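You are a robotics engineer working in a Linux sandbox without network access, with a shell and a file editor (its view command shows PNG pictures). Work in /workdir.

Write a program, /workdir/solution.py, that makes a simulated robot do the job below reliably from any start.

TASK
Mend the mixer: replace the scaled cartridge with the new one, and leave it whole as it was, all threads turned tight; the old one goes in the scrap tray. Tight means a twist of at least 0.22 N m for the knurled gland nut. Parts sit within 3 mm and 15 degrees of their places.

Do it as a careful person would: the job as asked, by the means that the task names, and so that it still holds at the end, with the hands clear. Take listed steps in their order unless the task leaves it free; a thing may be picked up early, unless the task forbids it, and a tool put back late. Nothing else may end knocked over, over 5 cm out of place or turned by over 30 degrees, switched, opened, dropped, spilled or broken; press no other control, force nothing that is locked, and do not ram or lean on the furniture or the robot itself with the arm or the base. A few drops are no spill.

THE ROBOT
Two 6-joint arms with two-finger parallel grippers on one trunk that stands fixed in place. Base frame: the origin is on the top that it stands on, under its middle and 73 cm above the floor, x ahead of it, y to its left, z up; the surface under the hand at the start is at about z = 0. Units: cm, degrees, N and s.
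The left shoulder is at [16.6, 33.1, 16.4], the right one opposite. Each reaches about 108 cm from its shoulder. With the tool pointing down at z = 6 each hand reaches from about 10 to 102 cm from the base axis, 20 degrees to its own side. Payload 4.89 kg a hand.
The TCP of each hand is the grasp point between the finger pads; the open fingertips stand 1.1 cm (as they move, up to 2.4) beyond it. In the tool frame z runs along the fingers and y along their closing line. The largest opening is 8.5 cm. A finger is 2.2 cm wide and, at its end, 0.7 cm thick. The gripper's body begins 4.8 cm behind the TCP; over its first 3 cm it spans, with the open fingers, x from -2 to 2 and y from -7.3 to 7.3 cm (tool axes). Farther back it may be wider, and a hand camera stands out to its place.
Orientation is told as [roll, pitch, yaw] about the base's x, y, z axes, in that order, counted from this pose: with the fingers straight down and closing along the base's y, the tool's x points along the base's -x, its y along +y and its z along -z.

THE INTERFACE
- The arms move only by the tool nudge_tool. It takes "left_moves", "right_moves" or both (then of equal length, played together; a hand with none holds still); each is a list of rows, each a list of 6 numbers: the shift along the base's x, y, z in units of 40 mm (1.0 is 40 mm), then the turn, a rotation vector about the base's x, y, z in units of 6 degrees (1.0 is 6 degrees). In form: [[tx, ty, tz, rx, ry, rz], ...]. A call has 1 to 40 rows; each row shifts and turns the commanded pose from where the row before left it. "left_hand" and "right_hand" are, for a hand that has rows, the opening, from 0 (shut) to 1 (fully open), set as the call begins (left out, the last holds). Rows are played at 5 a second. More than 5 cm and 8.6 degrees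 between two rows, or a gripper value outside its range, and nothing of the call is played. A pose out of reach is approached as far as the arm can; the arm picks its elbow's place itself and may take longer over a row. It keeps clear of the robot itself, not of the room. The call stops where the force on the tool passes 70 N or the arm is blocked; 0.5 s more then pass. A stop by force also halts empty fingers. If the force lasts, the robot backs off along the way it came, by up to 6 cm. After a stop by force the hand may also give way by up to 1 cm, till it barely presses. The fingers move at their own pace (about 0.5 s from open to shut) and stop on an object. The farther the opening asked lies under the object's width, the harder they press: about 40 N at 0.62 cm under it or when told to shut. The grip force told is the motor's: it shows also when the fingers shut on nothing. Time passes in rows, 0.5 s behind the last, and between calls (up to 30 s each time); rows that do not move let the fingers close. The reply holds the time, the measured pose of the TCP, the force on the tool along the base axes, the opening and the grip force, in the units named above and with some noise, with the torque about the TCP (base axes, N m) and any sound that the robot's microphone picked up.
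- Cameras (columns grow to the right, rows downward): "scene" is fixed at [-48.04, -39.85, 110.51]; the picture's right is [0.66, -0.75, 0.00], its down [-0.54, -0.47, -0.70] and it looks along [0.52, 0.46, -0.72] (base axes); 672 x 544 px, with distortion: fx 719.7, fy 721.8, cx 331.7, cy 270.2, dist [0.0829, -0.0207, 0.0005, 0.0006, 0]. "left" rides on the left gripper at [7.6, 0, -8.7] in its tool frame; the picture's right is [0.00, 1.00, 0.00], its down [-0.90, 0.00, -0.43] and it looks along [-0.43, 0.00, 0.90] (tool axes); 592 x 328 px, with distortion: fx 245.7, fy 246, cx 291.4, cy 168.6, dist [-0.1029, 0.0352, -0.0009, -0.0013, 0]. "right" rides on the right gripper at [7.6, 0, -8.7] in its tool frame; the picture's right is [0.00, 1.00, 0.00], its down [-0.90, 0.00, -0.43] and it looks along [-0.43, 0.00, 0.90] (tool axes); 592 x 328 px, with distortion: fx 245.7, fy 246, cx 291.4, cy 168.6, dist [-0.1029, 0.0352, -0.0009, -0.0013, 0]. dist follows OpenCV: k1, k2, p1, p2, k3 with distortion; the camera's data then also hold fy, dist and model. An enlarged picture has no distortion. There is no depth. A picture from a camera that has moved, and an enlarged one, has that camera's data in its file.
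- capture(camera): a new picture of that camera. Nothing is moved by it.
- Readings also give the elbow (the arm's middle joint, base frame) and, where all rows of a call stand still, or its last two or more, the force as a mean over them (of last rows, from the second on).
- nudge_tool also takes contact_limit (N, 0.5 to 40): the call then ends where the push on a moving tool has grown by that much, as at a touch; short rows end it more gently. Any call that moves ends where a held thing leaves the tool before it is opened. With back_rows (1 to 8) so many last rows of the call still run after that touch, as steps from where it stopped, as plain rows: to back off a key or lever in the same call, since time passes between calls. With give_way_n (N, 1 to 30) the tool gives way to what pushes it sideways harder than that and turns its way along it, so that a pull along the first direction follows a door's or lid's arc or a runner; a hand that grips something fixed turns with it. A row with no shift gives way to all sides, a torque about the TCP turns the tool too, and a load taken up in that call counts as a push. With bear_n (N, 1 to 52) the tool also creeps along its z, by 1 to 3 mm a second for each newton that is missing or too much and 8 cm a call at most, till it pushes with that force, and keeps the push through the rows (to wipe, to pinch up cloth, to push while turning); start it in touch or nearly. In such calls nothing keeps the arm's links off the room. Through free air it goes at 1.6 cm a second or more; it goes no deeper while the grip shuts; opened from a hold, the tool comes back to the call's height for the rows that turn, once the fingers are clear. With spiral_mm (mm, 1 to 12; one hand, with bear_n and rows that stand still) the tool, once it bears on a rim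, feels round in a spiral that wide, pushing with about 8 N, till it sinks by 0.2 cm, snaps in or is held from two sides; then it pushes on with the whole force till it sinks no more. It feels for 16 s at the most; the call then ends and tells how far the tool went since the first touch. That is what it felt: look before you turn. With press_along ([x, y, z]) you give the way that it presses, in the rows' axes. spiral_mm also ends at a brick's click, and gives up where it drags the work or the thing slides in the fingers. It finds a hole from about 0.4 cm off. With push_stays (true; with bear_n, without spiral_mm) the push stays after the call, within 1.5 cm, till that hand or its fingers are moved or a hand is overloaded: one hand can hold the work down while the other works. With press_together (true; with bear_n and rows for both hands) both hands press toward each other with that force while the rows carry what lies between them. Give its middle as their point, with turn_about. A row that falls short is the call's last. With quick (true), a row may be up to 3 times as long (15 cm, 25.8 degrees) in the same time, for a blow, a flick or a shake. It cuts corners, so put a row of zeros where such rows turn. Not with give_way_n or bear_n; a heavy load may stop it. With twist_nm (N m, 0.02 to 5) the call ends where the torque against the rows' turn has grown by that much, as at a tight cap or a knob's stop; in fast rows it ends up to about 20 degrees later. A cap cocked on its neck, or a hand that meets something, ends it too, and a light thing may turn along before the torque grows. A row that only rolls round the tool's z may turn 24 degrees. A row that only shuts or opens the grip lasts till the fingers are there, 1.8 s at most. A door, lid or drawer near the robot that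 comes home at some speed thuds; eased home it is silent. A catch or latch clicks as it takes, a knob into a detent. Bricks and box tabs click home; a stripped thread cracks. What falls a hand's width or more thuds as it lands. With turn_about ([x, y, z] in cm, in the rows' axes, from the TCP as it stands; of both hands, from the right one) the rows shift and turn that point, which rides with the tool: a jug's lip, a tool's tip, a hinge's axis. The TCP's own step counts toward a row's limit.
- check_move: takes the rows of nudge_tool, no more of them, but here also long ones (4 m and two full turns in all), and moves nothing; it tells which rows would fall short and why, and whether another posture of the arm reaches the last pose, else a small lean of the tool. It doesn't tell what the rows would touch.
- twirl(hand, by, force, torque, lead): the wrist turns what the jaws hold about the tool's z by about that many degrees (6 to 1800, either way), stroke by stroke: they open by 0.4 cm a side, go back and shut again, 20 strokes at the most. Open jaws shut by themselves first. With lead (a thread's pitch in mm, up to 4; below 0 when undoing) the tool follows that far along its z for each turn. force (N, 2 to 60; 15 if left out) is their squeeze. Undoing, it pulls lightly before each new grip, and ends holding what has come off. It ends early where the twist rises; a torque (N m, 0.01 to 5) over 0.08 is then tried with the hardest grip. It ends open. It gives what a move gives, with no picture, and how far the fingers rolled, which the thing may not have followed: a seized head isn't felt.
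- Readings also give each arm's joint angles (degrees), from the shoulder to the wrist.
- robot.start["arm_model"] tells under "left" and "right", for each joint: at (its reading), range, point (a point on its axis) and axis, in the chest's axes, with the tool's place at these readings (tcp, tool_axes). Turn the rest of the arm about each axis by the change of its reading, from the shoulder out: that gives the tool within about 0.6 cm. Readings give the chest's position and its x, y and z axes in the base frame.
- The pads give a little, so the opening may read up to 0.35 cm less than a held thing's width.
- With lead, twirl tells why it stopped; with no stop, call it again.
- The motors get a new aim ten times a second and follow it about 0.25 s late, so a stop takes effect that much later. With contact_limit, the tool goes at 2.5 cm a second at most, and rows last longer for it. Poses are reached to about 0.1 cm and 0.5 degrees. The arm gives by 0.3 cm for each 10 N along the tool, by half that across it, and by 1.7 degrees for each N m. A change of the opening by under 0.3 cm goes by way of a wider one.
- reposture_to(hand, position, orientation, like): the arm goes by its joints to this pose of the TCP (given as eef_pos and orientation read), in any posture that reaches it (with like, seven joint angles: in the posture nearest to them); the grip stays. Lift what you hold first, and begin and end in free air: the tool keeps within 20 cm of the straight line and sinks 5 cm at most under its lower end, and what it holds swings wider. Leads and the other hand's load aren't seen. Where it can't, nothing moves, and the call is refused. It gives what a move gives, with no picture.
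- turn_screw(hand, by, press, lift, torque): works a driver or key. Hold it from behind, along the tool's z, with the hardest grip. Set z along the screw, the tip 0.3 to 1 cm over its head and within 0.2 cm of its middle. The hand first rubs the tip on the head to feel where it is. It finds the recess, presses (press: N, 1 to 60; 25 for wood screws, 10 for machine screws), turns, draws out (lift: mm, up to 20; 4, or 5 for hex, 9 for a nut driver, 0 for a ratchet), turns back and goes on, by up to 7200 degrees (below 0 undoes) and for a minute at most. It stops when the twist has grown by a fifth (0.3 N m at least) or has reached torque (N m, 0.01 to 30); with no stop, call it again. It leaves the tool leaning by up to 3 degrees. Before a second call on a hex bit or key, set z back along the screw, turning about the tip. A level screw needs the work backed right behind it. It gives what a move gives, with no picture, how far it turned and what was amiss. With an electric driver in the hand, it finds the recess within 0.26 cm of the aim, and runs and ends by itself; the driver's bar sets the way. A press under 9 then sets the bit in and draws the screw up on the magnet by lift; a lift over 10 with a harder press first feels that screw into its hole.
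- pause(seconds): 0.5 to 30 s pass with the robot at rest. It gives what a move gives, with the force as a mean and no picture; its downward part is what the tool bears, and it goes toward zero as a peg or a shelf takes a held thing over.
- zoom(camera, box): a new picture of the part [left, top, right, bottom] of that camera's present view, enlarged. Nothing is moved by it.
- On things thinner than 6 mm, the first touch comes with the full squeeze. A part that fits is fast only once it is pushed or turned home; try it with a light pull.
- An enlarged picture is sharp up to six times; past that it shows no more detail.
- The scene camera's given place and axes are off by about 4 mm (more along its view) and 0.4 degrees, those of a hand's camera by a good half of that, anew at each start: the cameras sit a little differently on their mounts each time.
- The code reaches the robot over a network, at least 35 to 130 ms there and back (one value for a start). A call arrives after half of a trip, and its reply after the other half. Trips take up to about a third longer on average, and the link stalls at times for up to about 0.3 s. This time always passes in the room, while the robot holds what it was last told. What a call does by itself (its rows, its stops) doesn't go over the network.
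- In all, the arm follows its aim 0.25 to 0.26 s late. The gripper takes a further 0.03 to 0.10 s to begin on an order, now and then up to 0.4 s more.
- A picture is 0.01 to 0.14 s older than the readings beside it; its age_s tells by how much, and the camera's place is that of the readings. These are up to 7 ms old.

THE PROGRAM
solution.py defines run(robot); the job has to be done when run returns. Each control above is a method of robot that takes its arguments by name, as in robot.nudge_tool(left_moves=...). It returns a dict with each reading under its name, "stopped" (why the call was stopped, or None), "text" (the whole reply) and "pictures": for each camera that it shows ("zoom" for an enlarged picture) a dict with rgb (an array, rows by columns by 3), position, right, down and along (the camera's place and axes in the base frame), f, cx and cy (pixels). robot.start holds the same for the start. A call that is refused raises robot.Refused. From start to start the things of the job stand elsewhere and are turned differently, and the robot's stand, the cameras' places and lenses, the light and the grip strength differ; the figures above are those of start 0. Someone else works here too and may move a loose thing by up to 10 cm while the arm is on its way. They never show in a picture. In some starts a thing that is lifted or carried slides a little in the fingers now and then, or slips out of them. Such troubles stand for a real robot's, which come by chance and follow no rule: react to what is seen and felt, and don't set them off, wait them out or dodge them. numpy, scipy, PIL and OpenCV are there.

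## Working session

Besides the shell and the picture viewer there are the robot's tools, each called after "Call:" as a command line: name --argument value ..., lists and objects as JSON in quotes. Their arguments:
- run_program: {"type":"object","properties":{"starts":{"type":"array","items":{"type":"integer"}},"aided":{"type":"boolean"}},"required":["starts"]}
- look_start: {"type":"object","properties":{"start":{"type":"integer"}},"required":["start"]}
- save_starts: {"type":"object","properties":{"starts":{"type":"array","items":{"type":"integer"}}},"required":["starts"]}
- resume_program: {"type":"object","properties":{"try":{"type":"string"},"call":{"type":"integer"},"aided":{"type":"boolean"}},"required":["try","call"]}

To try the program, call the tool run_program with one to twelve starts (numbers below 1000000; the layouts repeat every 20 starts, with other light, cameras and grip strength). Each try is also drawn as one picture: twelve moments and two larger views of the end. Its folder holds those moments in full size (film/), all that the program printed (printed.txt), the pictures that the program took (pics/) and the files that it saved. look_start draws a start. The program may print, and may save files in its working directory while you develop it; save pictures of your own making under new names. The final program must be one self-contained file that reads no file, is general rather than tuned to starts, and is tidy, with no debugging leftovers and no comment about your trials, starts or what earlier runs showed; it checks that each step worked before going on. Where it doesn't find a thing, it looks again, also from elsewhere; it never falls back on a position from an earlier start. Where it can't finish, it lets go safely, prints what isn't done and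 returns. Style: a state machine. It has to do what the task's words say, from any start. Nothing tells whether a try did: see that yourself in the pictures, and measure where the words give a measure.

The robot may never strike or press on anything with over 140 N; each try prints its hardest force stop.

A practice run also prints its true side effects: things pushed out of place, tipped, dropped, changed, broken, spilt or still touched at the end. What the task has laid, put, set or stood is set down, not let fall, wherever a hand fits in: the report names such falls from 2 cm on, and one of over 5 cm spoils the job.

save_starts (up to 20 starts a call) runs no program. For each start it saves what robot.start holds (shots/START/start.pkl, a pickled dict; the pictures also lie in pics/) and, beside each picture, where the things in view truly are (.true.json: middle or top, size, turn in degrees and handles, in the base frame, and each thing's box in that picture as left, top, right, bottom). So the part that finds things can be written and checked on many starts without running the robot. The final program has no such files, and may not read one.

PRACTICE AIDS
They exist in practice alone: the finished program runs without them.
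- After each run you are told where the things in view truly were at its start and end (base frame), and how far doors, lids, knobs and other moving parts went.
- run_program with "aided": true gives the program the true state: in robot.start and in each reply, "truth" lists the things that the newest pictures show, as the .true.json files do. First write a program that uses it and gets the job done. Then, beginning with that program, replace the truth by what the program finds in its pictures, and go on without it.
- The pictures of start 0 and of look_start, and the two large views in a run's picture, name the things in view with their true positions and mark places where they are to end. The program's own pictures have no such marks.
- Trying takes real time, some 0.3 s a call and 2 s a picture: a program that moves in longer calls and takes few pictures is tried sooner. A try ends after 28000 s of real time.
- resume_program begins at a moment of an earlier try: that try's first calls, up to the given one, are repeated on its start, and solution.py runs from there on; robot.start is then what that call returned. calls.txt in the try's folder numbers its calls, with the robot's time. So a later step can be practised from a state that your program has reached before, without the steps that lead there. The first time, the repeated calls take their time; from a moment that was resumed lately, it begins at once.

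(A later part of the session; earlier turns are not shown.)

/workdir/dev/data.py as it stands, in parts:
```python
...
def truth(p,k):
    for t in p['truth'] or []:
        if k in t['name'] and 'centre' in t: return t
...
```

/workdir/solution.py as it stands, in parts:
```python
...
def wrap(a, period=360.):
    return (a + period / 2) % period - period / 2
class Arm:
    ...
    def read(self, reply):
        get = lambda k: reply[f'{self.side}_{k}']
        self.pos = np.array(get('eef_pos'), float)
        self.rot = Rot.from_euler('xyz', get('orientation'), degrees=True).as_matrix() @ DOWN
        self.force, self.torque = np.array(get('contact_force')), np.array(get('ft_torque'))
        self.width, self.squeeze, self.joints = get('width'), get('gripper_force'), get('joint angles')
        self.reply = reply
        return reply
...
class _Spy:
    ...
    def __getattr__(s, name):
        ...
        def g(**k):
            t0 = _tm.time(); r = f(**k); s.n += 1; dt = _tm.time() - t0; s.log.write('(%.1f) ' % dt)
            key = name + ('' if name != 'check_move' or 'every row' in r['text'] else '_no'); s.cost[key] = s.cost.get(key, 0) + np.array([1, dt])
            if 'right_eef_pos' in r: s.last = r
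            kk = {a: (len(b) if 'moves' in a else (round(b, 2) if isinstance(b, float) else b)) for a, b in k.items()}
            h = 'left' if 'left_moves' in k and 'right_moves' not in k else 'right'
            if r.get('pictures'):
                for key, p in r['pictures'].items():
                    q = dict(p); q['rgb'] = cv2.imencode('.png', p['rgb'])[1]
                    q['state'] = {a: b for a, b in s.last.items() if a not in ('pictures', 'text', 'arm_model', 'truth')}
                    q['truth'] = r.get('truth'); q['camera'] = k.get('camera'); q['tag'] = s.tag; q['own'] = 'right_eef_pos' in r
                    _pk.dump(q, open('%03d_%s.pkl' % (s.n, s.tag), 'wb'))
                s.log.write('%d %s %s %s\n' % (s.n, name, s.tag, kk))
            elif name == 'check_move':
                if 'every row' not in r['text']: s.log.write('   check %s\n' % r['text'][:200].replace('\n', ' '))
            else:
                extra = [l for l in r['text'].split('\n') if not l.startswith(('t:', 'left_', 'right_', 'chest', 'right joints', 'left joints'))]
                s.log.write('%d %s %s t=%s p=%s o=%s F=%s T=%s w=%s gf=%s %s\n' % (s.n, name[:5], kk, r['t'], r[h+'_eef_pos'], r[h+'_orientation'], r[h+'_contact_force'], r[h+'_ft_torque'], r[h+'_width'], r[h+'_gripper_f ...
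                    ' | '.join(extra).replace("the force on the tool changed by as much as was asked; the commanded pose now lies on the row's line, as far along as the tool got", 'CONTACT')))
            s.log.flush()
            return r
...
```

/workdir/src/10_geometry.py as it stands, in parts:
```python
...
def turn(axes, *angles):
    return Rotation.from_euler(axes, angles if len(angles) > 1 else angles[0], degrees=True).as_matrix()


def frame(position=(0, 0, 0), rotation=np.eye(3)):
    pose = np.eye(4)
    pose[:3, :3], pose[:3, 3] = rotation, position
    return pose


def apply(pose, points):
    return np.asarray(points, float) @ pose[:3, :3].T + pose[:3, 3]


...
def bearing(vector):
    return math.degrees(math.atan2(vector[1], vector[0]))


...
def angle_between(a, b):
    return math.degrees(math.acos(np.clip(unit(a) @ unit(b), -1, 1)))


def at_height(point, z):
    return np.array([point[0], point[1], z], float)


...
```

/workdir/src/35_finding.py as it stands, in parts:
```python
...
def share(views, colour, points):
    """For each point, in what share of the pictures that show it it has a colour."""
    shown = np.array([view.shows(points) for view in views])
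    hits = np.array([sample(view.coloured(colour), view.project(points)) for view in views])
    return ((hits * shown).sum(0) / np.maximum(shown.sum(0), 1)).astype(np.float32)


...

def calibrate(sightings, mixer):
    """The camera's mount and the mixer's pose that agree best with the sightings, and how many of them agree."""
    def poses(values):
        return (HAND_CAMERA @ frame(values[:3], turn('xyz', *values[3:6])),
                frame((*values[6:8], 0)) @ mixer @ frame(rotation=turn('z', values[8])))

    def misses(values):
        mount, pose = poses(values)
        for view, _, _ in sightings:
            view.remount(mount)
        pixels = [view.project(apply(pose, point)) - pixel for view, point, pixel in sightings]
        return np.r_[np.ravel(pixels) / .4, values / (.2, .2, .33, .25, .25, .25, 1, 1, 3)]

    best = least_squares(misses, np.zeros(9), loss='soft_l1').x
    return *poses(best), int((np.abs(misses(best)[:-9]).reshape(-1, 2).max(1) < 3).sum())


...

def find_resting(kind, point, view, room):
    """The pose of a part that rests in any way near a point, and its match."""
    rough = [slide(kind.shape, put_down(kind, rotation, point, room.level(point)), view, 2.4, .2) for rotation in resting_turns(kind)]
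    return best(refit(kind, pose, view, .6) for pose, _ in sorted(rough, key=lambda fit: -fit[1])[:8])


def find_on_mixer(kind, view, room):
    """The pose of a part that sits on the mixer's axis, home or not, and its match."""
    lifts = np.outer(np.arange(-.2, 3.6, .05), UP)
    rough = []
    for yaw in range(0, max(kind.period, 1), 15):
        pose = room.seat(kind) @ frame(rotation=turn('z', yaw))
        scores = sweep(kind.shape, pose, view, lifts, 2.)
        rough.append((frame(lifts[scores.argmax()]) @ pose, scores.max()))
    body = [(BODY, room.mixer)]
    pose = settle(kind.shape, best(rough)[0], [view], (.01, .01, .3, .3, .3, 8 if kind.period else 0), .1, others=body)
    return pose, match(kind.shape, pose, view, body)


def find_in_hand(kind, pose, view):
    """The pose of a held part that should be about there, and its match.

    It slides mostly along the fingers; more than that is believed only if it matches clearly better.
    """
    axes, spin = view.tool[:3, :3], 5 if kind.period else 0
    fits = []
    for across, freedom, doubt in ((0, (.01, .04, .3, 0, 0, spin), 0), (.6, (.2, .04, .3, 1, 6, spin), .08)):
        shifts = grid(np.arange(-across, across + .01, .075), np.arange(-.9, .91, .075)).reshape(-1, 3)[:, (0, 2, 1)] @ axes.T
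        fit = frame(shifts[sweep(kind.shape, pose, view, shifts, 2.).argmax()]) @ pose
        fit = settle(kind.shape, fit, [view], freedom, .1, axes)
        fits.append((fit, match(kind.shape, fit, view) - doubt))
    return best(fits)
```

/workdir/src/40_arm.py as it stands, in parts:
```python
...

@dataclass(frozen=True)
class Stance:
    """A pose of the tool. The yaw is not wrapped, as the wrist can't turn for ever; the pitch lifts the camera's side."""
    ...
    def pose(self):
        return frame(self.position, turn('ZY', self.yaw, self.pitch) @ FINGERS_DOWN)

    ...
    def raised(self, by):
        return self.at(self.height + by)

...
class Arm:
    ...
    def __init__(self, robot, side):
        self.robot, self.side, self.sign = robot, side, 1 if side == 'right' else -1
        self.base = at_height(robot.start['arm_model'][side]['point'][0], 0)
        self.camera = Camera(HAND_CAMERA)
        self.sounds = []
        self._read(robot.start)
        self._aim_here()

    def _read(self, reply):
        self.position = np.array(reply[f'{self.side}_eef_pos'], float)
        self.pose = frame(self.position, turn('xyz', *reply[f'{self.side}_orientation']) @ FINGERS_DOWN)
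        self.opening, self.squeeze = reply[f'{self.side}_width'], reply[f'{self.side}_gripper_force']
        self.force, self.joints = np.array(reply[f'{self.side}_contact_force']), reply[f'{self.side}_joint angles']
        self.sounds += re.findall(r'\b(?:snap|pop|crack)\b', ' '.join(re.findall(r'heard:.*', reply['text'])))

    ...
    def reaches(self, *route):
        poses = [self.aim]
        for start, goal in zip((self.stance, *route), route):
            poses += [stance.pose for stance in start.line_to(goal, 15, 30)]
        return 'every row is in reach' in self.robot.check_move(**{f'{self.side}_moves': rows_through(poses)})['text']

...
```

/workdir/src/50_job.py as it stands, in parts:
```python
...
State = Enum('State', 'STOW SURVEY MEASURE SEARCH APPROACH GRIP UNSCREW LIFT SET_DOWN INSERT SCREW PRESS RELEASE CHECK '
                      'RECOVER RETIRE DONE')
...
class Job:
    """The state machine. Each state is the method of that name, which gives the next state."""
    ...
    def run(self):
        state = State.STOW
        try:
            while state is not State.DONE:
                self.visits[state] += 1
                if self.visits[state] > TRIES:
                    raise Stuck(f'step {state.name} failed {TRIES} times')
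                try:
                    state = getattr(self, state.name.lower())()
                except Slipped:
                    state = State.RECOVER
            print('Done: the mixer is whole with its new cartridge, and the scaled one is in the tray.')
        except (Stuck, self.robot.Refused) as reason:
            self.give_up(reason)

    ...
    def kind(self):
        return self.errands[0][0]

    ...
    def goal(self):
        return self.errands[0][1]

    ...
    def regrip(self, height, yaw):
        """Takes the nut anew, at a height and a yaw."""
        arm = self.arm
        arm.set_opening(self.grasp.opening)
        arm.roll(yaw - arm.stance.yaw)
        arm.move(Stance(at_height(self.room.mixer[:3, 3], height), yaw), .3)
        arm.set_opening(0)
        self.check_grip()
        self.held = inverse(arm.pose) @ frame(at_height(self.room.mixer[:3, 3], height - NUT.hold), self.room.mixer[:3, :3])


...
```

View /workdir/start0/pics/000_scene.png

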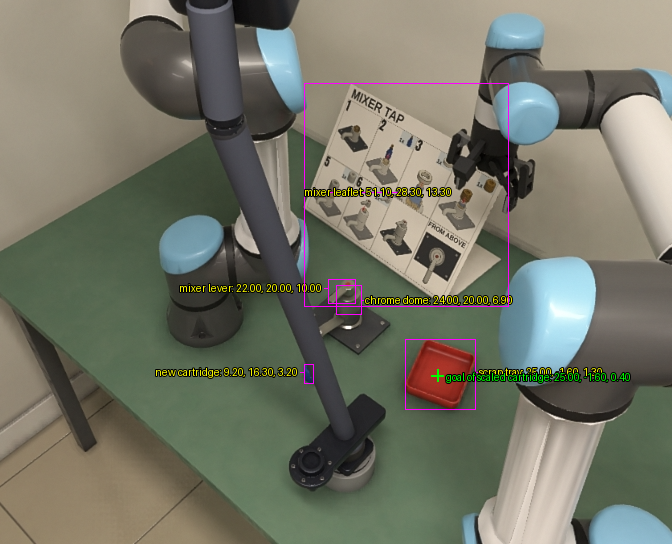

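```bash
cd /workdir; ls runs | tail -20; ls runs/017_*/ | head -20; d=$(ls -d runs/017_* | head -1); cut -c1-260 $d/log.txt | sed -n 1,140p
```

```text
017_start13
017_start14
017_start15
017_start3
017_start4
017_start5
017_start6
017_start7
017_start8
017_start9
018_start16
018_start17
018_start18
018_start19
018_start21
018_start23
018_start25
018_start29
018_start30
018_start34
runs/017_start11/:
009_survey.pkl
011_survey.pkl
013_survey.pkl
017_cal.pkl
020_cal.pkl
023_cal.pkl
026_cal.pkl
029_cal.pkl
032_on_lever.pkl
036_gripped_lever.pkl
039_lifted_lever.pkl
042_carried_lever.pkl
047_parked_lever.pkl
051_on_dome.pkl
055_gripped_dome.pkl
058_lifted_dome.pkl
061_carried_dome.pkl
066_parked_dome.pkl
070_on_nut.pkl
(1.3) 1 nudge {'left_moves': 3} t=1.2 p=[51.53, 30.4, 41.92] o=[0.0, -0.1, 0.0] F=[-0.1, -0.4, 0.5] T=[0.0, 0.02, 0.0] w=8.54 gf=0.0 
(1.5) 2 nudge {'right_moves': 4} t=2.5 p=[51.31, -22.67, 41.99] o=[0.0, -0.1, 0.0] F=[-0.2, -0.9, -0.2] T=[0.0, 0.02, 0.01] w=8.52 gf=0.0 
(2.9) 3 nudge {'left_moves': 12} t=5.6 p=[23.35, 29.19, 69.97] o=[-0.2, 0.0, 89.9] F=[0.0, 0.0, 0.3] T=[0.03, -0.02, 0.0] w=8.54 gf=0.2 
(3.0) 4 nudge {'left_moves': 4} t=6.9 p=[27.49, 43.22, 70.08] o=[0.0, 0.4, 89.9] F=[0.4, 0.4, 0.3] T=[0.0, 0.04, 0.03] w=8.54 gf=0.0 
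(1.4) 5 nudge {'left_moves': 4} t=8.2 p=[21.58, 56.71, 70.15] o=[-0.1, 0.3, 89.9] F=[0.2, 0.1, 0.2] T=[-0.01, -0.02, -0.02] w=8.54 gf=0.0 
(1.3) 6 nudge {'left_moves': 4} t=9.6 p=[8.78, 63.37, 70.02] o=[-0.2, 0.1, 89.9] F=[0.5, 0.1, 0.2] T=[-0.01, 0.0, -0.01] w=8.54 gf=0.1 
(1.2) 7 nudge {'left_moves': 4} t=10.9 p=[-5.33, 60.32, 69.92] o=[-0.1, -0.1, 89.9] F=[0.7, -0.6, -0.2] T=[-0.06, -0.04, -0.04] w=8.54 gf=0.1 
## LEFT [-5.33 60.32 69.92] [-160.4, -11.5, 0.0, 34.5, 22.9, 89.9, -70.4] [14.43, 39.87, 58.12]
(2.9) 8 nudge {'right_moves': 6} t=12.7 p=[31.84, -15.91, 35.8] o=[-0.1, -0.2, 0.0] F=[-0.6, -0.4, 0.4] T=[-0.02, -0.04, 0.02] w=8.52 gf=0.0 
(2.3) 9 capture survey {'camera': 'right'}
(2.2) 10 nudge {'right_moves': 6} t=14.7 p=[31.99, 6.23, 35.92] o=[-0.1, 0.0, 0.0] F=[0.2, -0.6, -0.2] T=[0.02, -0.04, 0.02] w=8.52 gf=0.0 
(2.1) 11 capture survey {'camera': 'right'}
(2.1) 12 nudge {'right_moves': 5} t=16.3 p=[32.09, 25.95, 36.03] o=[-0.2, 0.0, 0.0] F=[0.2, 1.0, 0.2] T=[0.06, 0.01, 0.03] w=8.52 gf=0.0 
(4.5) 13 capture survey {'camera': 'right'}
## mixer [34.  5.] {'new': ([20.2, 1.1], 40.0), 'tray': ([33.5, -22.1], -170.0), 'leaflet': ([54.7, 9.6], -94.0)}
(2.7) 14 nudge {'right_moves': 6} t=18.1 p=[34.12, 5.0, 35.68] o=[0.3, 0.0, 0.0] F=[1.1, -0.9, 0.8] T=[0.02, 0.04, -0.02] w=8.52 gf=0.1 
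(0.3) (1.4) 16 nudge {'right_moves': 3} t=19.3 p=[33.95, 5.0, 25.94] o=[-0.1, 0.1, 0.0] F=[0.3, 0.8, -0.3] T=[0.02, -0.04, 0.0] w=8.52 gf=0.0 
(1.8) 17 zoom cal {'camera': 'right', 'box': [169, 50, 413, 185]}
(0.3) (2.3) 19 nudge {'right_moves': 8} t=21.5 p=[33.93, 5.01, 16.98] o=[-0.1, 0.1, -60.3] F=[0.9, -0.4, -0.1] T=[-0.02, 0.01, 0.0] w=8.52 gf=0.0 
(2.9) 20 zoom cal {'camera': 'right', 'box': [127, 50, 457, 233]}
(0.3) (3.0) 22 nudge {'right_moves': 15} t=25.2 p=[34.0, 2.02, 15.56] o=[0.0, 0.1, 60.1] F=[0.3, 0.4, -0.2] T=[0.01, 0.0, 0.03] w=8.52 gf=0.0 
(2.0) 23 zoom cal {'camera': 'right', 'box': [141, 81, 474, 265]}
(0.3) (3.1) 25 nudge {'right_moves': 12} t=28.2 p=[34.05, 5.09, 16.97] o=[0.0, -0.1, 150.1] F=[0.0, 0.2, 0.3] T=[-0.04, 0.01, 0.0] w=8.52 gf=0.0 
(3.3) 26 zoom cal {'camera': 'right', 'box': [127, 49, 457, 232]}
(0.4) (4.0) 28 nudge {'right_moves': 19} t=32.8 p=[33.95, 5.13, 15.98] o=[-0.2, -0.1, 0.0] F=[0.3, 0.1, 0.3] T=[0.01, 0.0, -0.01] w=8.52 gf=0.1 
(2.1) 29 zoom cal {'camera': 'right', 'box': [118, 50, 462, 240]}
(0.8) 30 nudge {'right_moves': 1, 'right_hand': 1.0} t=33.6 p=[33.95, 5.14, 15.98] o=[-0.2, -0.1, 0.1] F=[0.6, -0.1, -0.9] T=[0.0, -0.02, -0.02] w=8.52 gf=0.1 
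(2.3) 31 nudge {'right_moves': 1} t=34.4 p=[33.95, 5.12, 17.66] o=[-0.2, -0.1, 0.1] F=[0.4, -0.5, -0.1] T=[0.0, 0.0, 0.01] w=8.52 gf=0.1 
(2.8) 32 zoom on_lever {'camera': 'right', 'box': [189, 99, 391, 211]}
(1.3) 33 nudge {'right_moves': 1, 'right_hand': 0.54} t=35.2 p=[33.95, 5.16, 15.24] o=[-0.2, -0.1, 0.1] F=[0.8, -0.6, 0.7] T=[-0.01, 0.01, 0.01] w=4.6 gf=0.0 
(3.4) 34 nudge {'contact_limit': 6, 'right_moves': 10} t=37.8 p=[33.98, 5.07, 11.61] o=[-0.2, -0.1, 0.1] F=[0.5, -0.1, -0.2] T=[0.01, 0.0, -0.03] w=4.6 gf=0.0 
(1.9) 35 nudge {'right_moves': 1, 'right_hand': 0.0} t=38.9 p=[33.99, 5.06, 11.64] o=[-0.2, -0.1, 0.1] F=[0.6, -1.4, 1.1] T=[0.0, 0.0, 0.02] w=2.55 gf=30.5 
(3.9) 36 zoom gripped_lever {'camera': 'right', 'box': [158, 148, 424, 296]}
## gripped lever rel [1.99 0.05 1.64] yaw -90 tilt 1 w 2.55 gf 30.5
(3.4) 37 nudge {'right_moves': 6} t=40.8 p=[33.99, 5.07, 13.04] o=[-0.2, -0.1, 0.1] F=[0.1, 0.7, -1.4] T=[-0.02, -0.01, -0.01] w=2.55 gf=29.9 
(1.9) 38 nudge {'right_moves': 2} t=41.7 p=[33.91, 5.02, 16.1] o=[-0.2, -0.1, 0.1] F=[-0.3, 0.0, -0.1] T=[-0.03, -0.01, 0.03] w=2.55 gf=30.0 
(2.0) 39 zoom lifted_lever {'camera': 'right', 'box': [158, 148, 424, 296]}
## lifted lever rel [ 2.01 -0.01  1.6 ] yaw -90 tilt 1 w 2.55 gf 30.0
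(0.4) (2.7) 41 nudge {'right_moves': 4} t=43.1 p=[34.08, 17.99, 15.95] o=[0.0, 0.0, 0.1] F=[-0.6, -0.4, -0.2] T=[-0.01, 0.01, 0.01] w=2.55 gf=29.8 
(1.3) 42 zoom carried_lever {'camera': 'right', 'box': [158, 149, 424, 296]}
## carried lever rel [1.98 0.01 1.65] yaw -90 tilt 1 w 2.55 gf 29.8
(1.7) 43 nudge {'right_moves': 5} t=44.8 p=[33.96, 18.06, 4.04] o=[0.1, 0.0, 0.1] F=[-0.7, -0.4, -0.8] T=[-0.05, -0.02, -0.02] w=2.55 gf=30.2 
(3.3) 44 nudge {'contact_limit': 4, 'right_moves': 13} t=47.8 p=[33.97, 18.06, 2.64] o=[0.0, 0.0, 0.1] F=[0.0, 1.5, 1.0] T=[0.02, 0.01, -0.01] w=2.55 gf=29.5 stopped in row 12 (right hand): CONTACT
## set lever [33.97 18.06  2.64]
(1.0) 45 nudge {'right_moves': 1, 'right_hand': 0.54} t=48.9 p=[33.97, 18.06, 2.64] o=[0.0, 0.0, 0.1] F=[0.3, -0.7, 0.8] T=[0.02, 0.01, -0.02] w=4.65 gf=0.0 
(0.8) 46 nudge {'right_moves': 4} t=50.3 p=[34.05, 18.01, 10.86] o=[0.1, 0.0, 0.1] F=[0.3, 0.2, -0.2] T=[0.02, 0.0, 0.0] w=4.65 gf=0.0 
(1.6) 47 zoom parked_lever {'camera': 'right', 'box': [200, 105, 381, 206]}
##    [32.0, 18.1, 1.1] 0
(0.7) 48 nudge {'right_moves': 2} t=51.3 p=[34.09, 17.96, 15.8] o=[0.1, 0.0, 0.1] F=[0.2, -0.6, 0.0] T=[-0.01, -0.02, 0.01] w=4.65 gf=0.0 
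(1.2) 49 nudge {'right_moves': 4, 'right_hand': 1.0} t=52.6 p=[34.12, 4.86, 16.02] o=[0.4, 0.0, 0.1] F=[0.2, 0.2, 0.4] T=[-0.02, -0.03, 0.05] w=8.51 gf=0.0 
(0.7) 50 nudge {'right_moves': 1} t=53.4 p=[34.13, 4.86, 14.51] o=[0.0, 0.1, 0.1] F=[-0.6, 0.0, -1.0] T=[-0.03, 0.0, -0.02] w=8.51 gf=0.0 
(1.1) 51 zoom on_dome {'camera': 'right', 'box': [175, 105, 411, 236]}
(1.1) 52 nudge {'right_moves': 1, 'right_hand': 0.79} t=54.7 p=[34.04, 4.89, 12.01] o=[0.1, 0.0, 0.1] F=[0.2, -0.4, 1.0] T=[-0.02, 0.03, 0.0] w=6.72 gf=0.1 
(2.2) 53 nudge {'contact_limit': 6, 'right_moves': 10} t=57.2 p=[33.88, 5.03, 8.51] o=[0.1, 0.0, 0.1] F=[0.2, -0.5, 0.0] T=[0.0, 0.04, -0.01] w=6.72 gf=0.0 
(2.8) 54 nudge {'right_moves': 1, 'right_hand': 0.0} t=58.6 p=[33.89, 5.0, 8.53] o=[0.0, 0.0, 0.1] F=[0.1, 0.3, -0.1] T=[0.01, -0.03, 0.01] w=4.74 gf=29.6 
(1.8) 55 zoom gripped_dome {'camera': 'right', 'box': [158, 149, 424, 296]}
## gripped dome rel [-0.11 -0.    1.63] yaw -90 tilt 0 w 4.74 gf 29.6
(3.4) 56 nudge {'right_moves': 6} t=60.5 p=[33.93, 5.05, 9.91] o=[0.0, 0.0, 0.1] F=[-0.4, -1.3, 0.2] T=[-0.05, 0.02, 0.02] w=4.74 gf=29.7 heard: pop
(2.8) 57 nudge {'right_moves': 5} t=62.0 p=[34.03, 4.98, 15.96] o=[0.0, 0.0, 0.1] F=[0.4, 0.1, -0.4] T=[0.0, -0.01, 0.0] w=4.74 gf=29.7 
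(2.0) 58 zoom lifted_dome {'camera': 'right', 'box': [158, 149, 424, 296]}
## lifted dome rel [-0.07  0.02  1.56] yaw -90 tilt 0 w 4.74 gf 29.7
(0.4) (2.6) 60 nudge {'right_moves': 4} t=63.5 p=[33.82, -8.0, 15.89] o=[0.1, 0.0, 0.0] F=[-0.1, 0.3, -1.2] T=[0.02, 0.0, -0.01] w=4.74 gf=29.9 
(2.7) 61 zoom carried_dome {'camera': 'right', 'box': [158, 149, 424, 296]}
## carried dome rel [-0.08 -0.    1.59] yaw -90 tilt 0 w 4.74 gf 29.9
(3.3) 62 nudge {'right_moves': 5} t=65.1 p=[34.05, -7.88, 4.98] o=[0.0, 0.0, 0.1] F=[-0.1, -0.2, -0.4] T=[0.01, -0.02, 0.01] w=4.74 gf=29.3 
(5.8) 63 nudge {'contact_limit': 4, 'right_moves': 12} t=68.0 p=[34.04, -7.95, 3.52] o=[0.0, 0.0, 0.1] F=[0.5, -0.3, 0.1] T=[0.01, 0.05, 0.0] w=4.74 gf=30.1 stopped in row 12 (right hand): CONTACT
## set dome [34.04 -7.95  3.52]
(1.5) 64 nudge {'right_moves': 1, 'right_hand': 0.79} t=69.0 p=[34.04, -7.95, 3.52] o=[0.0, 0.0, 0.1] F=[0.4, -0.4, 0.2] T=[0.03, -0.02, -0.01] w=6.75 gf=0.0 
(2.4) 65 nudge {'right_moves': 3} t=70.1 p=[34.18, -7.84, 10.85] o=[0.1, -0.1, 0.1] F=[-0.6, -0.8, -0.5] T=[0.03, -0.02, -0.05] w=6.75 gf=0.0 
(1.4) 66 zoom parked_dome {'camera': 'right', 'box': [197, 103, 380, 204]}
##    [34.1, -7.9, 1.9] 0
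(1.0) 67 nudge {'right_moves': 2} t=71.1 p=[34.06, -7.9, 15.92] o=[0.1, -0.1, 0.1] F=[0.2, 0.7, 0.0] T=[0.01, 0.03, -0.01] w=6.75 gf=0.0 
(1.2) 68 nudge {'right_moves': 4, 'right_hand': 1.0} t=72.5 p=[33.75, 5.07, 15.88] o=[-0.2, 0.0, 0.1] F=[-0.3, 1.5, 0.3] T=[0.02, 0.03, -0.01] w=8.51 gf=0.0 
(0.8) 69 nudge {'right_moves': 1} t=73.2 p=[33.82, 4.97, 14.34] o=[0.1, 0.0, 0.1] F=[0.0, -0.4, -0.7] T=[-0.03, -0.03, -0.04] w=8.51 gf=0.0 
(1.8) 70 zoom on_nut {'camera': 'right', 'box': [173, 110, 409, 241]}
(1.2) 71 nudge {'right_moves': 1, 'right_hand': 0.71} t=74.5 p=[33.98, 4.97, 11.74] o=[0.1, 0.0, 0.1] F=[0.0, -0.9, 0.2] T=[0.0, -0.01, 0.0] w=6.06 gf=0.0 
(3.2) 72 nudge {'contact_limit': 6, 'right_moves': 10} t=77.1 p=[34.05, 5.0, 8.34] o=[0.1, 0.0, 0.1] F=[0.2, 0.3, 0.5] T=[0.03, -0.01, 0.0] w=6.06 gf=0.0 
(12.1) 73 twirl {'hand': 'right', 'by': -60, 'force': 40, 'lead': -1.5} t=83.4 p=[34.05, 5.01, 8.38] o=[0.1, -0.1, 60.0] F=[0.0, 0.2, -0.9] T=[-0.03, -0.03, 0.02] w=6.08 gf=0.0 fingers rolled: -60.0 | strokes: 1
## loosen None [34.05  5.01  8.38] 60.0001745330138
(2.0) 74 nudge {'right_moves': 1} t=84.2 p=[33.93, 4.98, 8.39] o=[0.1, -0.1, 60.0] F=[-0.1, -0.2, -0.3] T=[-0.01, 0.03, -0.02] w=6.08 gf=0.0 
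(2.1) 75 nudge {'right_moves': 9} t=86.5 p=[33.92, 5.09, 8.36] o=[-0.2, 0.2, -115.2] F=[0.9, -0.1, 0.5] T=[0.01, -0.01, -0.02] w=6.08 gf=0.0 
(2.8) 76 nudge {'right_moves': 1, 'right_hand': 0.0} t=88.0 p=[34.02, 5.07, 8.42] o=[-0.1, 0.3, -115.0] F=[3.7, -1.6, 0.8] T=[-0.06, -0.09, 0.04] w=4.07 gf=29.6 
(12.0) 77 nudge {'twist_nm': 0.3, 'right_moves': 17} t=91.9 p=[34.03, 5.02, 8.53] o=[0.1, 0.4, -154.8] F=[2.2, -3.4, 5.0] T=[0.04, 0.04, -0.06] w=4.07 gf=29.9 
(4.7) 78 nudge {'contact_limit': 6, 'right_moves': 6} t=93.5 p=[34.02, 5.02, 8.53] o=[0.1, 0.4, -154.8] F=[-0.7, 0.2, -0.1] T=[-0.16, -0.12, 0.03] w=4.07 gf=30.0 stopped in row 5 (right hand): CONTACT
## stroke 0 [34.02  5.02  8.53] 205.14583554335542 -0.06 [-0.7  0.2 -0.1] True
(2.0) 79 nudge {'right_moves': 1, 'right_hand': 0.71} t=94.4 p=[33.92, 4.99, 8.53] o=[0.1, 0.0, -154.8] F=[0.2, 0.2, 0.2] T=[0.04, 0.03, 0.01] w=5.99 gf=0.0 
(0.9) 80 nudge {'right_moves': 1} t=95.1 p=[33.93, 4.99, 8.53] o=[0.1, 0.0, -154.8] F=[0.6, 0.7, -0.2] T=[-0.01, -0.02, 0.0] w=5.99 gf=0.1 
(4.6) 81 nudge {'right_moves': 17} t=99.1 p=[33.87, 5.07, 8.5] o=[-0.1, 0.0, -115.1] F=[-0.9, 0.1, -0.2] T=[0.01, 0.0, 0.0] w=5.99 gf=0.1 
(3.9) 82 nudge {'right_moves': 1, 'right_hand': 0.0} t=100.7 p=[34.0, 5.01, 8.56] o=[0.1, 0.1, -114.8] F=[2.9, -0.5, 0.0] T=[-0.21, -0.37, 0.02] w=4.02 gf=29.3 
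(6.7) 83 nudge {'twist_nm': 0.3, 'right_moves': 17} t=104.7 p=[34.01, 5.0, 8.68] o=[0.1, 0.1, -154.8] F=[4.0, -2.0, 6.4] T=[-0.02, 0.07, -0.01] w=4.02 gf=29.6 
(2.5) 84 nudge {'contact_limit': 6, 'right_moves': 6} t=106.1 p=[34.01, 5.0, 8.69] o=[0.1, 0.1, -154.3] F=[0.6, 0.2, -1.0] T=[0.03, -0.01, 0.03] w=4.02 gf=29.5 stopped in row 4 (right hand): CONTACT
## stroke 1 [34.01  5.    8.69] 205.14583554335542 -0.01 [ 0.6  0.2 -1. ] True
(1.1) 85 nudge {'right_moves': 1, 'right_hand': 0.71} t=107.0 p=[33.92, 4.98, 8.67] o=[0.1, 0.1, -154.9] F=[-0.8, 0.0, -0.8] T=[0.01, 0.01, -0.01] w=6.0 gf=0.1 
(0.7) 86 nudge {'right_moves': 1} t=107.8 p=[33.93, 4.98, 8.67] o=[0.1, 0.1, -154.9] F=[-0.5, -0.7, -0.9] T=[-0.01, 0.0, -0.02] w=6.0 gf=0.0 
(2.2) 87 nudge {'right_moves': 17} t=111.7 p=[33.98, 5.01, 8.67] o=[0.0, -0.1, -115.1] F=[0.0, 0.3, 0.4] T=[0.02, 0.02, 0.05] w=6.0 gf=0.1 
(1.9) 88 nudge {'right_moves': 1, 'right_hand': 0.0} t=113.2 p=[34.0, 4.99, 8.69] o=[0.1, 0.4, -114.8] F=[2.7, -0.7, -1.4] T=[-0.08, -0.1, 0.01] w=4.08 gf=29.4 
(4.1) 89 nudge {'twist_nm': 0.3, 'right_moves': 17} t=117.3 p=[33.98, 4.99, 8.83] o=[0.0, 0.2, -154.6] F=[2.6, 0.9, 2.1] T=[-0.01, -0.08, -0.01] w=4.08 gf=29.8 
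(1.4) 90 nudge {'contact_limit': 6, 'right_moves': 6} t=118.9 p=[33.99, 4.99, 8.83] o=[0.0, 0.0, -154.5] F=[0.6, 0.6, 0.4] T=[-0.01, 0.03, 0.0] w=4.08 gf=29.7 stopped in row 5 (right hand): CONTACT
## stroke 2 [33.99  4.99  8.83] 205.14583554335542 -0.01 [0.6 0.6 0.4] True
(1.2) 91 nudge {'right_moves': 1, 'right_hand': 0.71} t=119.8 p=[33.98, 4.99, 8.83] o=[0.0, 0.0, -155.0] F=[0.0, 0.9, 0.3] T=[0.0, -0.02, -0.01] w=6.01 gf=0.1 
(0.5) 92 nudge {'right_moves': 1} t=120.6 p=[34.0, 5.0, 8.7] o=[0.0, 0.0, -155.0] F=[-0.9, -1.8, 0.6] T=[-0.01, 0.02, -0.03] w=6.01 gf=0.0 
(2.0) 93 nudge {'right_moves': 17} t=124.5 p=[33.95, 5.08, 8.75] o=[-0.1, 0.1, -115.0] F=[0.3, 0.0, -0.4] T=[0.01, 0.03, -0.04] w=6.01 gf=0.0 
(1.3) 94 nudge {'right_moves': 1, 'right_hand': 0.0} t=126.0 p=[34.01, 5.02, 8.78] o=[0.0, 0.2, -115.0] F=[3.4, 1.2, 0.6] T=[-0.03, 0.03, 0.01] w=4.09 gf=29.9 
(4.7) 95 nudge {'twist_nm': 0.3, 'right_moves': 17} t=129.9 p=[33.99, 4.99, 8.81] o=[0.0, 0.3, -154.6] F=[3.1, 1.5, -0.9] T=[0.01, -0.06, -0.01] w=4.09 gf=29.1 
(1.6) 96 nudge {'contact_limit': 6, 'right_moves': 6} t=131.7 p=[33.95, 5.02, 9.31] o=[0.0, 0.1, -154.9] F=[0.1, 0.5, -1.6] T=[0.01, 0.0, -0.02] w=4.09 gf=29.3 
## stroke 3 [33.95  5.02  9.31] 205.14583554335542 -0.01 [ 0.1  0.5 -1.6] False
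(0.8) 97 nudge {'right_moves': 1, 'right_hand': 0.0} t=132.4 p=[33.95, 5.02, 9.31] o=[0.0, 0.1, -155.0] F=[-0.5, 0.4, -1.9] T=[0.0, -0.01, 0.0] w=4.09 gf=29.5 
(1.3) 98 zoom gripped_nut {'camera': 'right', 'box': [158, 149, 424, 296]}
## gripped nut rel [-0.06 -0.    1.41] yaw -34 tilt 0 w 4.09 gf 29.5
(1.6) 99 nudge {'right_moves': 6} t=134.2 p=[33.94, 5.05, 10.85] o=[0.0, 0.1, -155.0] F=[0.8, 0.8, -1.1] T=[-0.03, -0.01, 0.0] w=4.09 gf=29.5 
(1.9) 100 nudge {'right_moves': 4} t=135.6 p=[34.02, 5.01, 16.05] o=[0.0, 0.1, -155.0] F=[0.1, -0.6, -1.9] T=[0.02, 0.0, -0.02] w=4.09 gf=29.6 
(1.3) 101 zoom lifted_nut {'camera': 'right', 'box': [158, 149, 424, 296]}
## lifted nut rel [-0.02  0.    1.45] yaw -34 tilt 0 w 4.09 gf 29.6
(0.3) (5.4) 103 nudge {'right_moves': 26} t=141.4 p=[24.83, -7.92, 16.02] o=[0.1, 0.2, 0.3] F=[-0.2, 0.4, -1.2] T=[0.0, 0.0, -0.03] w=4.09 gf=30.2 
(1.6) 104 zoom carried_nut {'camera': 'right', 'box': [158, 149, 424, 296]}
## carried nut rel [-0.08  0.02  1.42] yaw -34 tilt 0 w 4.09 gf 30.2
(1.5) 105 nudge {'right_moves': 5} t=143.1 p=[25.02, -8.01, 4.59] o=[0.0, 0.2, -0.2] F=[1.0, -0.6, -0.7] T=[-0.02, 0.0, -0.02] w=4.09 gf=29.8 
(2.5) 106 nudge {'contact_limit': 4, 'right_moves': 12} t=146.1 p=[24.9, -7.98, 2.96] o=[0.0, 0.2, -0.2] F=[-0.5, 0.2, -1.1] T=[0.0, 0.02, -0.01] w=4.09 gf=28.9 stopped in row 12 (right hand): CONTACT
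## set nut [24.9  -7.98  2.96]
(1.0) 107 nudge {'right_moves': 1, 'right_hand': 0.71} t=147.5 p=[24.91, -7.97, 2.95] o=[0.0, 0.2, -0.2] F=[-0.1, 0.6, 0.4] T=[0.0, 0.0, -0.01] w=6.03 gf=0.2 
(0.8) 108 nudge {'right_moves': 4} t=148.8 p=[24.96, -7.93, 11.01] o=[0.1, 0.1, -0.2] F=[0.3, -0.2, 0.3] T=[0.01, 0.0, -0.02] w=6.03 gf=0.0 
(1.0) 109 zoom parked_nut {'camera': 'right', 'box': [200, 106, 380, 206]}
##    [25.0, -8.0, 1.5] 0
(0.6) 110 nudge {'right_moves': 2} t=149.9 p=[25.03, -8.05, 16.08] o=[0.1, 0.2, -0.2] F=[-0.4, -0.1, -0.2] T=[0.02, -0.02, 0.01] w=6.03 gf=0.1 
(1.2) 111 nudge {'right_moves': 4, 'right_hand': 1.0} t=151.2 p=[33.85, 5.06, 15.75] o=[-0.2, 0.3, -0.2] F=[0.0, -0.3, -1.1] T=[0.0, 0.04, -0.01] w=8.53 gf=0.0 
(0.5) 112 nudge {'right_moves': 1} t=151.9 p=[33.92, 4.94, 15.53] o=[0.1, 0.2, -0.2] F=[0.7, -0.1, -0.3] T=[-0.01, -0.03, -0.01] w=8.53 gf=0.1 
(1.1) 113 zoom on_ring {'camera': 'right', 'box': [180, 105, 403, 229]}
(0.8) 114 nudge {'right_moves': 1, 'right_hand': 0.58} t=153.2 p=[33.97, 5.0, 13.05] o=[0.1, 0.2, -0.2] F=[0.6, -0.2, 0.1] T=[0.0, -0.01, 0.0] w=4.93 gf=0.0 
(1.3) 115 nudge {'contact_limit': 6, 'right_moves': 10} t=155.8 p=[33.89, 5.0, 9.61] o=[0.1, 0.2, -0.2] F=[0.9, -1.2, -0.4] T=[0.0, 0.01, -0.02] w=4.93 gf=0.1 
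(1.3) 116 nudge {'right_moves': 1, 'right_hand': 0.0} t=157.2 p=[33.89, 5.01, 9.6] o=[0.1, 0.2, -0.2] F=[-0.3, 0.5, 0.1] T=[-0.02, 0.04, 0.03] w=2.88 gf=29.6 
(1.1) 117 zoom gripped_ring {'camera': 'right', 'box': [158, 149, 424, 296]}
## gripped ring rel [-0.12 -0.01  2.  ] yaw -90 tilt 0 w 2.88 gf 29.6
(1.7) 118 nudge {'right_moves': 6} t=159.0 p=[33.9, 5.03, 11.07] o=[0.1, 0.2, -0.2] F=[0.2, -0.6, -0.1] T=[-0.01, 0.04, -0.03] w=2.88 gf=29.9 
(1.9) 119 nudge {'right_moves': 4} t=160.4 p=[33.91, 5.02, 15.94] o=[0.1, 0.2, -0.2] F=[-0.6, 0.5, -0.2] T=[0.03, 0.0, -0.02] w=2.88 gf=29.8 
(1.1) 120 zoom lifted_ring {'camera': 'right', 'box': [158, 149, 424, 296]}
## lifted ring rel [-0.1  -0.02  2.04] yaw -90 tilt 0 w 2.88 gf 29.8
(0.3) (1.6) 122 nudge {'right_moves': 5} t=162.1 p=[17.94, 9.98, 16.03] o=[0.1, 0.1, -0.2] F=[1.2, -0.4, -0.5] T=[-0.03, 0.01, 0.01] w=2.88 gf=29.3 
(1.2) 123 zoom carried_ring {'camera': 'right', 'box': [158, 149, 424, 296]}
## carried ring rel [-0.16  0.02  2.03] yaw -90 tilt 0 w 2.88 gf 29.3
(1.5) 124 nudge {'right_moves': 5} t=163.7 p=[18.01, 9.96, 3.87] o=[0.1, 0.2, -0.2] F=[-0.5, -0.5, 0.9] T=[-0.02, 0.01, 0.0] w=2.88 gf=29.1 
```

```bash
cd /workdir; python3 - <<'E'
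import re
def sub(f,a,b,n=1):
    s=open(f).read(); assert s.count(a)>=1,(f,a); open(f,'w').write(s.replace(a,b) if n==0 else s.replace(a,b,n))
sub('src/40_arm.py','@dataclass(frozen=True)\nclass Stance','@dataclass(frozen=True, eq=False)\nclass Stance')
sub('src/50_job.py','@dataclass(frozen=True)\nclass Grasp','@dataclass(frozen=True, eq=False)\nclass Grasp')
sub('src/50_job.py',"""frame(at_height(self.room.mixer[:3, 3], height - NUT.hold), self.room.mixer[:3, :3])""","""frame(arm.stance.raised(-NUT.hold).position, turn('z', yaw) @ self.grasp.resting)""")
E
cat > dev/harness.py <<'E'


# ---- development harness (not part of the final program) ----
import pickle as _pk, time as _tm, builtins as _bi, traceback as _tb
_DROP = globals().get('_DROP')
class _Spy:
    def __init__(s, robot):
        s._r = robot; s.start = robot.start; s.Refused = robot.Refused; s.n = 0; s.cost = {}; s.tag = ''; s.log = open('log.txt', 'w'); s.last = robot.start; s.truth = {}; s.hook = None
    def say(s, *a, loud=False):
        s.log.write('## ' + ' '.join(map(str, a)) + '\n'); s.log.flush()
        if loud: _bi.print('[%d]' % s.n, *a)
    def __getattr__(s, name):
        f = getattr(s._r, name)
        def g(**k):
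            if s.hook: k = s.hook(name, k) or k
            t0 = _tm.time(); r = f(**k); s.n += 1; dt = _tm.time() - t0
            key = name + ('' if name != 'check_move' or 'every row' in r['text'] else '_no'); s.cost[key] = s.cost.get(key, 0) + 1
            if 'right_eef_pos' in r: s.last = r
            kk = {a.replace('right_', ''): (len(b) if 'moves' in a else (round(float(b), 2) if isinstance(b, float) else b)) for a, b in k.items()}
            h = 'left' if 'left_moves' in k and 'right_moves' not in k else 'right'
            if r.get('pictures'):
                s.truth = {t['name']: t for t in r.get('truth') or [] if 'centre' in t}
                for key, p in r['pictures'].items():
                    q = dict(p); q['rgb'] = cv2.imencode('.png', p['rgb'])[1]
                    q['state'] = {a: b for a, b in s.last.items() if a not in ('pictures', 'text', 'arm_model', 'truth')}
                    q['truth'] = r.get('truth'); q['camera'] = k.get('camera'); q['tag'] = s.tag
                    j = s.job; q['mount'] = j.arm.camera.mount; q['table'] = j.arm.camera.table; q['held'] = j.held
                    if j.room: q['room'] = dict(mixer=j.room.mixer, tray=j.room.tray, leaflet=j.room.leaflet, bare=np.uint8(j.room.bare), parts={a.name: b for a, b in j.room.parts.items()})
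                    _pk.dump(q, open('%03d_%s.pkl' % (s.n, s.tag), 'wb'))
                s.log.write('%d %s %s\n' % (s.n, name, s.tag))
            elif name == 'check_move':
                if 'every row' not in r['text']: s.log.write('   check %s\n' % r['text'][:160].replace('\n', ' '))
            else:
                extra = [l for l in r['text'].split('\n') if not l.startswith(('t:', 'left_', 'right_', 'chest', 'right joints', 'left joints'))]
                s.log.write('%d %s %s t=%s p=%s o=%s F=%s T=%s w=%s gf=%s %s\n' % (s.n, name[:5], str(kk).replace("'", ''), r['t'], r[h+'_eef_pos'], r[h+'_orientation'], r[h+'_contact_force'], r[h+'_ft_torque'][2], r[h+'_width'], r[h+'_gripper_force'],
                    ' | '.join(extra).replace("the force on the tool changed by as much as was asked; the commanded pose now lies on the row's line, as far along as the tool got", 'CONTACT')))
            s.log.flush()
            return r
        return g
def run(robot):
    spy = _Spy(robot); G = globals(); np.set_printoptions(precision=2, suppress=True, linewidth=200)
    G['print'] = lambda *a: spy.say(*a, loud=True)
    job = spy.job = Job(spy); trail = []
    def short(kind): return kind.name.split()[0 if 'cartridge' in kind.name else -1]
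    def state_hook(name):
        f = getattr(job, name)
        def g():
            k = short(job.kind) + '-' + job.goal.name[:3].lower() if job.errands else ''
            spy.tag = name + '_' + k; n = job.visits[State[name.upper()]]
            spy.say(name.upper(), k, n, 't', spy.last['t'])
            if n > 1 or name in ('recover',) or (name == 'search' and k != 'new-tab'): trail.append('%s:%s#%d' % (name, k, spy.n))
            return f()
        setattr(job, name, g)
    for st in State:
        if st.name != 'DONE': state_hook(st.name.lower())
    def describe(kind, pose):
        if pose is None: return 'None'
        text = 'foot %s tilt %.0f yaw %.0f' % (pose[:3, 3], angle_between(pose[:3, 2], UP), bearing(pose[:3, 0]))
        for name, t in spy.truth.items():
            if short(kind) in name:
                c = apply(pose, (kind.shape.low + kind.shape.high) / 2)
                text += ' | err %s tilt %s dyaw %.0f' % (c - t['centre'], t['tilt'], wrap(bearing(pose[:3, 0]) - t['yaw'] - 90, kind.period or 1))
        return text
    def fit_hook(name):
        f = G[name]
        def g(kind, *a, **k):
            G['_depth'] += 1; t0 = _tm.process_time()
            try: r = f(kind, *a, **k)
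            finally: G['_depth'] -= 1
            if not G['_depth']: spy.say('  ', name, short(kind), '%.2f' % r[1], describe(kind, r[0]), '(%.1fs)' % (_tm.process_time() - t0))
            return r
        G[name] = g
    G['_depth'] = 0
    for name in ('refit', 'find_resting', 'find_on_mixer', 'find_in_hand'): fit_hook(name)
    cal = G['calibrate']
    def _cal(s, m):
        r = cal(s, m); spy.say('   calibrate', len(s), r[2], r[1][:3, 3], '%.1f' % bearing(r[1][:3, 0])); return r
    G['calibrate'] = _cal
    if _DROP: _DROP(spy, job, short)
    t0 = _tm.time()
    try: job.run()
    except Exception: spy.say(_tb.format_exc()[-900:], loud=True)
    finally: spy.say('t', spy.last['t'], 'real', round(_tm.time() - t0), 'extra:', ' '.join(trail), loud=True); spy.say(spy.cost)
E
cat > dev/build.sh <<'E'
#!/bin/bash
# build.sh [final | dev | drop FILE]
cd /workdir
cat src/*.py > solution.py
if [ "$1" = drop ]; then cat $2 >> solution.py; fi
if [ "$1" != final ]; then cat dev/harness.py >> solution.py; fi
python3 -c "import ast;ast.parse(open('solution.py').read())" && python3 -m pyflakes solution.py 2>/dev/null; wc -l solution.py
E
chmod +x dev/build.sh; dev/build.sh dev; python3 -c "import solution"; tail -c 200 src/35_finding.py; grep -n "^# ----" solution.py
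```

```text
1339 solution.py
pe, pose, view, shifts, 2.).argmax()]) @ pose
        fit = settle(kind.shape, fit, [view], freedom, .1, axes)
        fits.append((fit, match(kind.shape, fit, view) - doubt))
    return best(fits)


21:# ---------------------------------------------------------------- geometry
84:# ---------------------------------------------------------------- shapes
195:# ---------------------------------------------------------------- pictures
365:# ---------------------------------------------------------------- the room
437:# ---------------------------------------------------------------- finding
605:# ---------------------------------------------------------------- the arms
780:# ---------------------------------------------------------------- the job
1259:# ---- development harness (not part of the final program) ----
```

Call:
run_program --starts '[0,3,7,11]' --aided true

```text
start 0: the program ran to its end; ended at 355 s after 352 calls; force stops 0; side effects: none; picture: runs/019_start0/film.png
truly, at the start (base frame, cm): new cartridge middle [9.2, 16.3, 3.2], turned 48.0 degrees; mixer lever middle [22.0, 20.0, 10.0], turned -90.0 degrees; chrome dome middle [24.0, 20.0, 6.9], turned -90.0 degrees; scrap tray top [25.0, -1.6, 0.4], turned 17.0 degrees; scrap tray middle [25.0, -1.6, 1.3], turned 17.0 degrees; mixer leaflet middle [51.1, 28.3, 13.3], turned -95.0 degrees
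truly, at the end (base frame, cm): new cartridge middle [9.2, 16.3, 3.2], turned 48.0 degrees; pressure ring middle [4.0, 23.0, 0.4], turned -90.0 degrees; mixer lever middle [12.0, 25.1, 1.1], turned 0.0 degrees; knurled gland nut middle [32.0, 38.1, 1.5], turned -113.0 degrees; chrome dome middle [24.0, 34.0, 1.9], turned -90.0 degrees; scaled cartridge middle [25.0, -1.5, 3.6], turned -90.0 degrees; scrap tray top [25.0, -1.6, 0.4], turned 17.0 degrees; mixer leaflet middle [51.1, 28.3, 13.3], turned -95.0 degrees
[352] Gave up: step APPROACH failed 10 times.
[352] Not done: new cartridge fitted to the mixer; pressure ring fitted to the mixer; gland nut fitted to the mixer; dome fitted to the mixer; lever fitted to the mixer.
[352] t 354.9 real 632 extra: search:new-mix#277 approach:new-mix#288 search:new-mix#288 approach:new-mix#292 search:new-mix#292 approach:new-mix#296 search:new-mix#296 approach:new-mix#300 search:new-mix#300 approach:new-mix#310 search:new-mix#310 approach:new-mix#314 search:new-mix#314 approach:new-mix#318 search:new-mix#318 approach:new-mix#322 search:new-mix#322 approach:new-mix#335 search:new-mix#335

start 3: the program ran to its end; ended at 486 s after 338 calls; force stops 0; side effects: none; picture: runs/019_start3/film.png
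truly, at the start (base frame, cm): mixer lever middle [32.0, 15.0, 10.0], turned -90.0 degrees; chrome dome middle [34.0, 15.0, 6.9], turned -90.0 degrees; scrap tray top [24.5, -13.9, 0.4], turned -55.0 degrees; mixer leaflet middle [55.2, 19.3, 13.3], turned -74.0 degrees; scrap tray middle [24.5, -13.9, 1.3], turned -55.0 degrees
truly, at the end (base frame, cm): mixer lever middle [32.0, 15.0, 10.0], turned -90.0 degrees; chrome dome middle [34.0, 15.0, 6.9], turned -90.0 degrees; scaled cartridge middle [24.4, -13.5, 3.6], turned -90.0 degrees; scrap tray top [24.5, -13.9, 0.4], turned -55.0 degrees; mixer leaflet middle [55.2, 19.3, 13.3], turned -74.0 degrees; scrap tray middle [24.5, -13.9, 1.3], turned -55.0 degrees
[338] Done: the mixer is whole with its new cartridge, and the scaled one is in the tray.
[338] t 486.2 real 797 extra:

start 7: the program ran to its end; ended at 244 s after 180 calls; force stops 0; side effects: none; picture: runs/019_start7/film.png
truly, at the start (base frame, cm): new cartridge middle [28.5, 32.5, 3.2], turned -173.0 degrees; mixer lever middle [32.0, 20.0, 10.0], turned -90.0 degrees; chrome dome middle [34.0, 20.0, 6.9], turned -90.0 degrees; scrap tray top [31.5, -2.2, 0.4], turned -70.0 degrees; mixer leaflet middle [57.2, 14.3, 13.3], turned -85.0 degrees; scrap tray middle [31.5, -2.2, 1.3], turned -70.0 degrees
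truly, at the end (base frame, cm): new cartridge middle [28.5, 32.5, 3.2], turned -173.0 degrees; pressure ring middle [34.0, 20.0, 7.6], turned -91.0 degrees; mixer lever middle [22.1, 25.1, 1.1], turned 0.0 degrees; knurled gland nut middle [18.5, 8.7, 2.1], turned -146.0 degrees; chrome dome middle [37.0, 34.0, 1.9], turned -90.0 degrees; scaled cartridge middle [34.0, 20.0, 7.2], turned -90.0 degrees; scrap tray top [31.5, -2.2, 0.4], turned -70.0 degrees; scrap tray middle [31.5, -2.2, 1.3], turned -70.0 degrees
[180] Gave up: step APPROACH failed 10 times.
[180] Not done: gland nut standing on the table; pressure ring standing on the table; scaled cartridge in the scrap tray; new cartridge fitted to the mixer; pressure ring fitted to the mixer; gland nut fitted to the mixer; dome fitted to the mixer; lever fitted to the mixer.
[180] t 244.1 real 390 extra: recover:nut-tab#131 search:nut-tab#134 approach:nut-tab#138 search:nut-tab#138 approach:nut-tab#143 search:nut-tab#143 approach:nut-tab#147 search:nut-tab#147 approach:nut-tab#152 search:nut-tab#152 approach:nut-tab#157 search:nut-tab#157 approach:nut-tab#162 search:nut-tab#162 approach:nut-tab#166 search:nut-tab#166 approach:nut-tab#171 search:nut-tab#171 approach:nut-tab#175 search:nut-tab#175

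start 11: the program ran to its end; ended at 474 s after 342 calls; force stops 0; side effects: none; picture: runs/019_start11/film.png
truly, at the start (base frame, cm): new cartridge middle [20.2, 1.1, 3.2], turned 40.0 degrees; mixer lever middle [32.0, 5.0, 10.0], turned -90.0 degrees; chrome dome middle [34.0, 5.0, 6.9], turned -90.0 degrees; scrap tray top [33.5, -22.1, 0.4], turned -170.0 degrees; mixer leaflet middle [54.7, 9.6, 13.3], turned -94.0 degrees; scrap tray middle [33.5, -22.1, 1.3], turned -170.0 degrees
truly, at the end (base frame, cm): mixer lever middle [32.0, 5.1, 10.0], turned -90.0 degrees; chrome dome middle [34.0, 5.0, 6.9], turned -89.0 degrees; scaled cartridge middle [33.5, -22.0, 3.6], turned -90.0 degrees; scrap tray top [33.5, -22.1, 0.4], turned -170.0 degrees; mixer leaflet middle [54.7, 9.6, 13.3], turned -94.0 degrees; scrap tray middle [33.5, -22.1, 1.3], turned -170.0 degrees
[342] Done: the mixer is whole with its new cartridge, and the scaled one is in the tray.
[342] t 473.8 real 786 extra:
```

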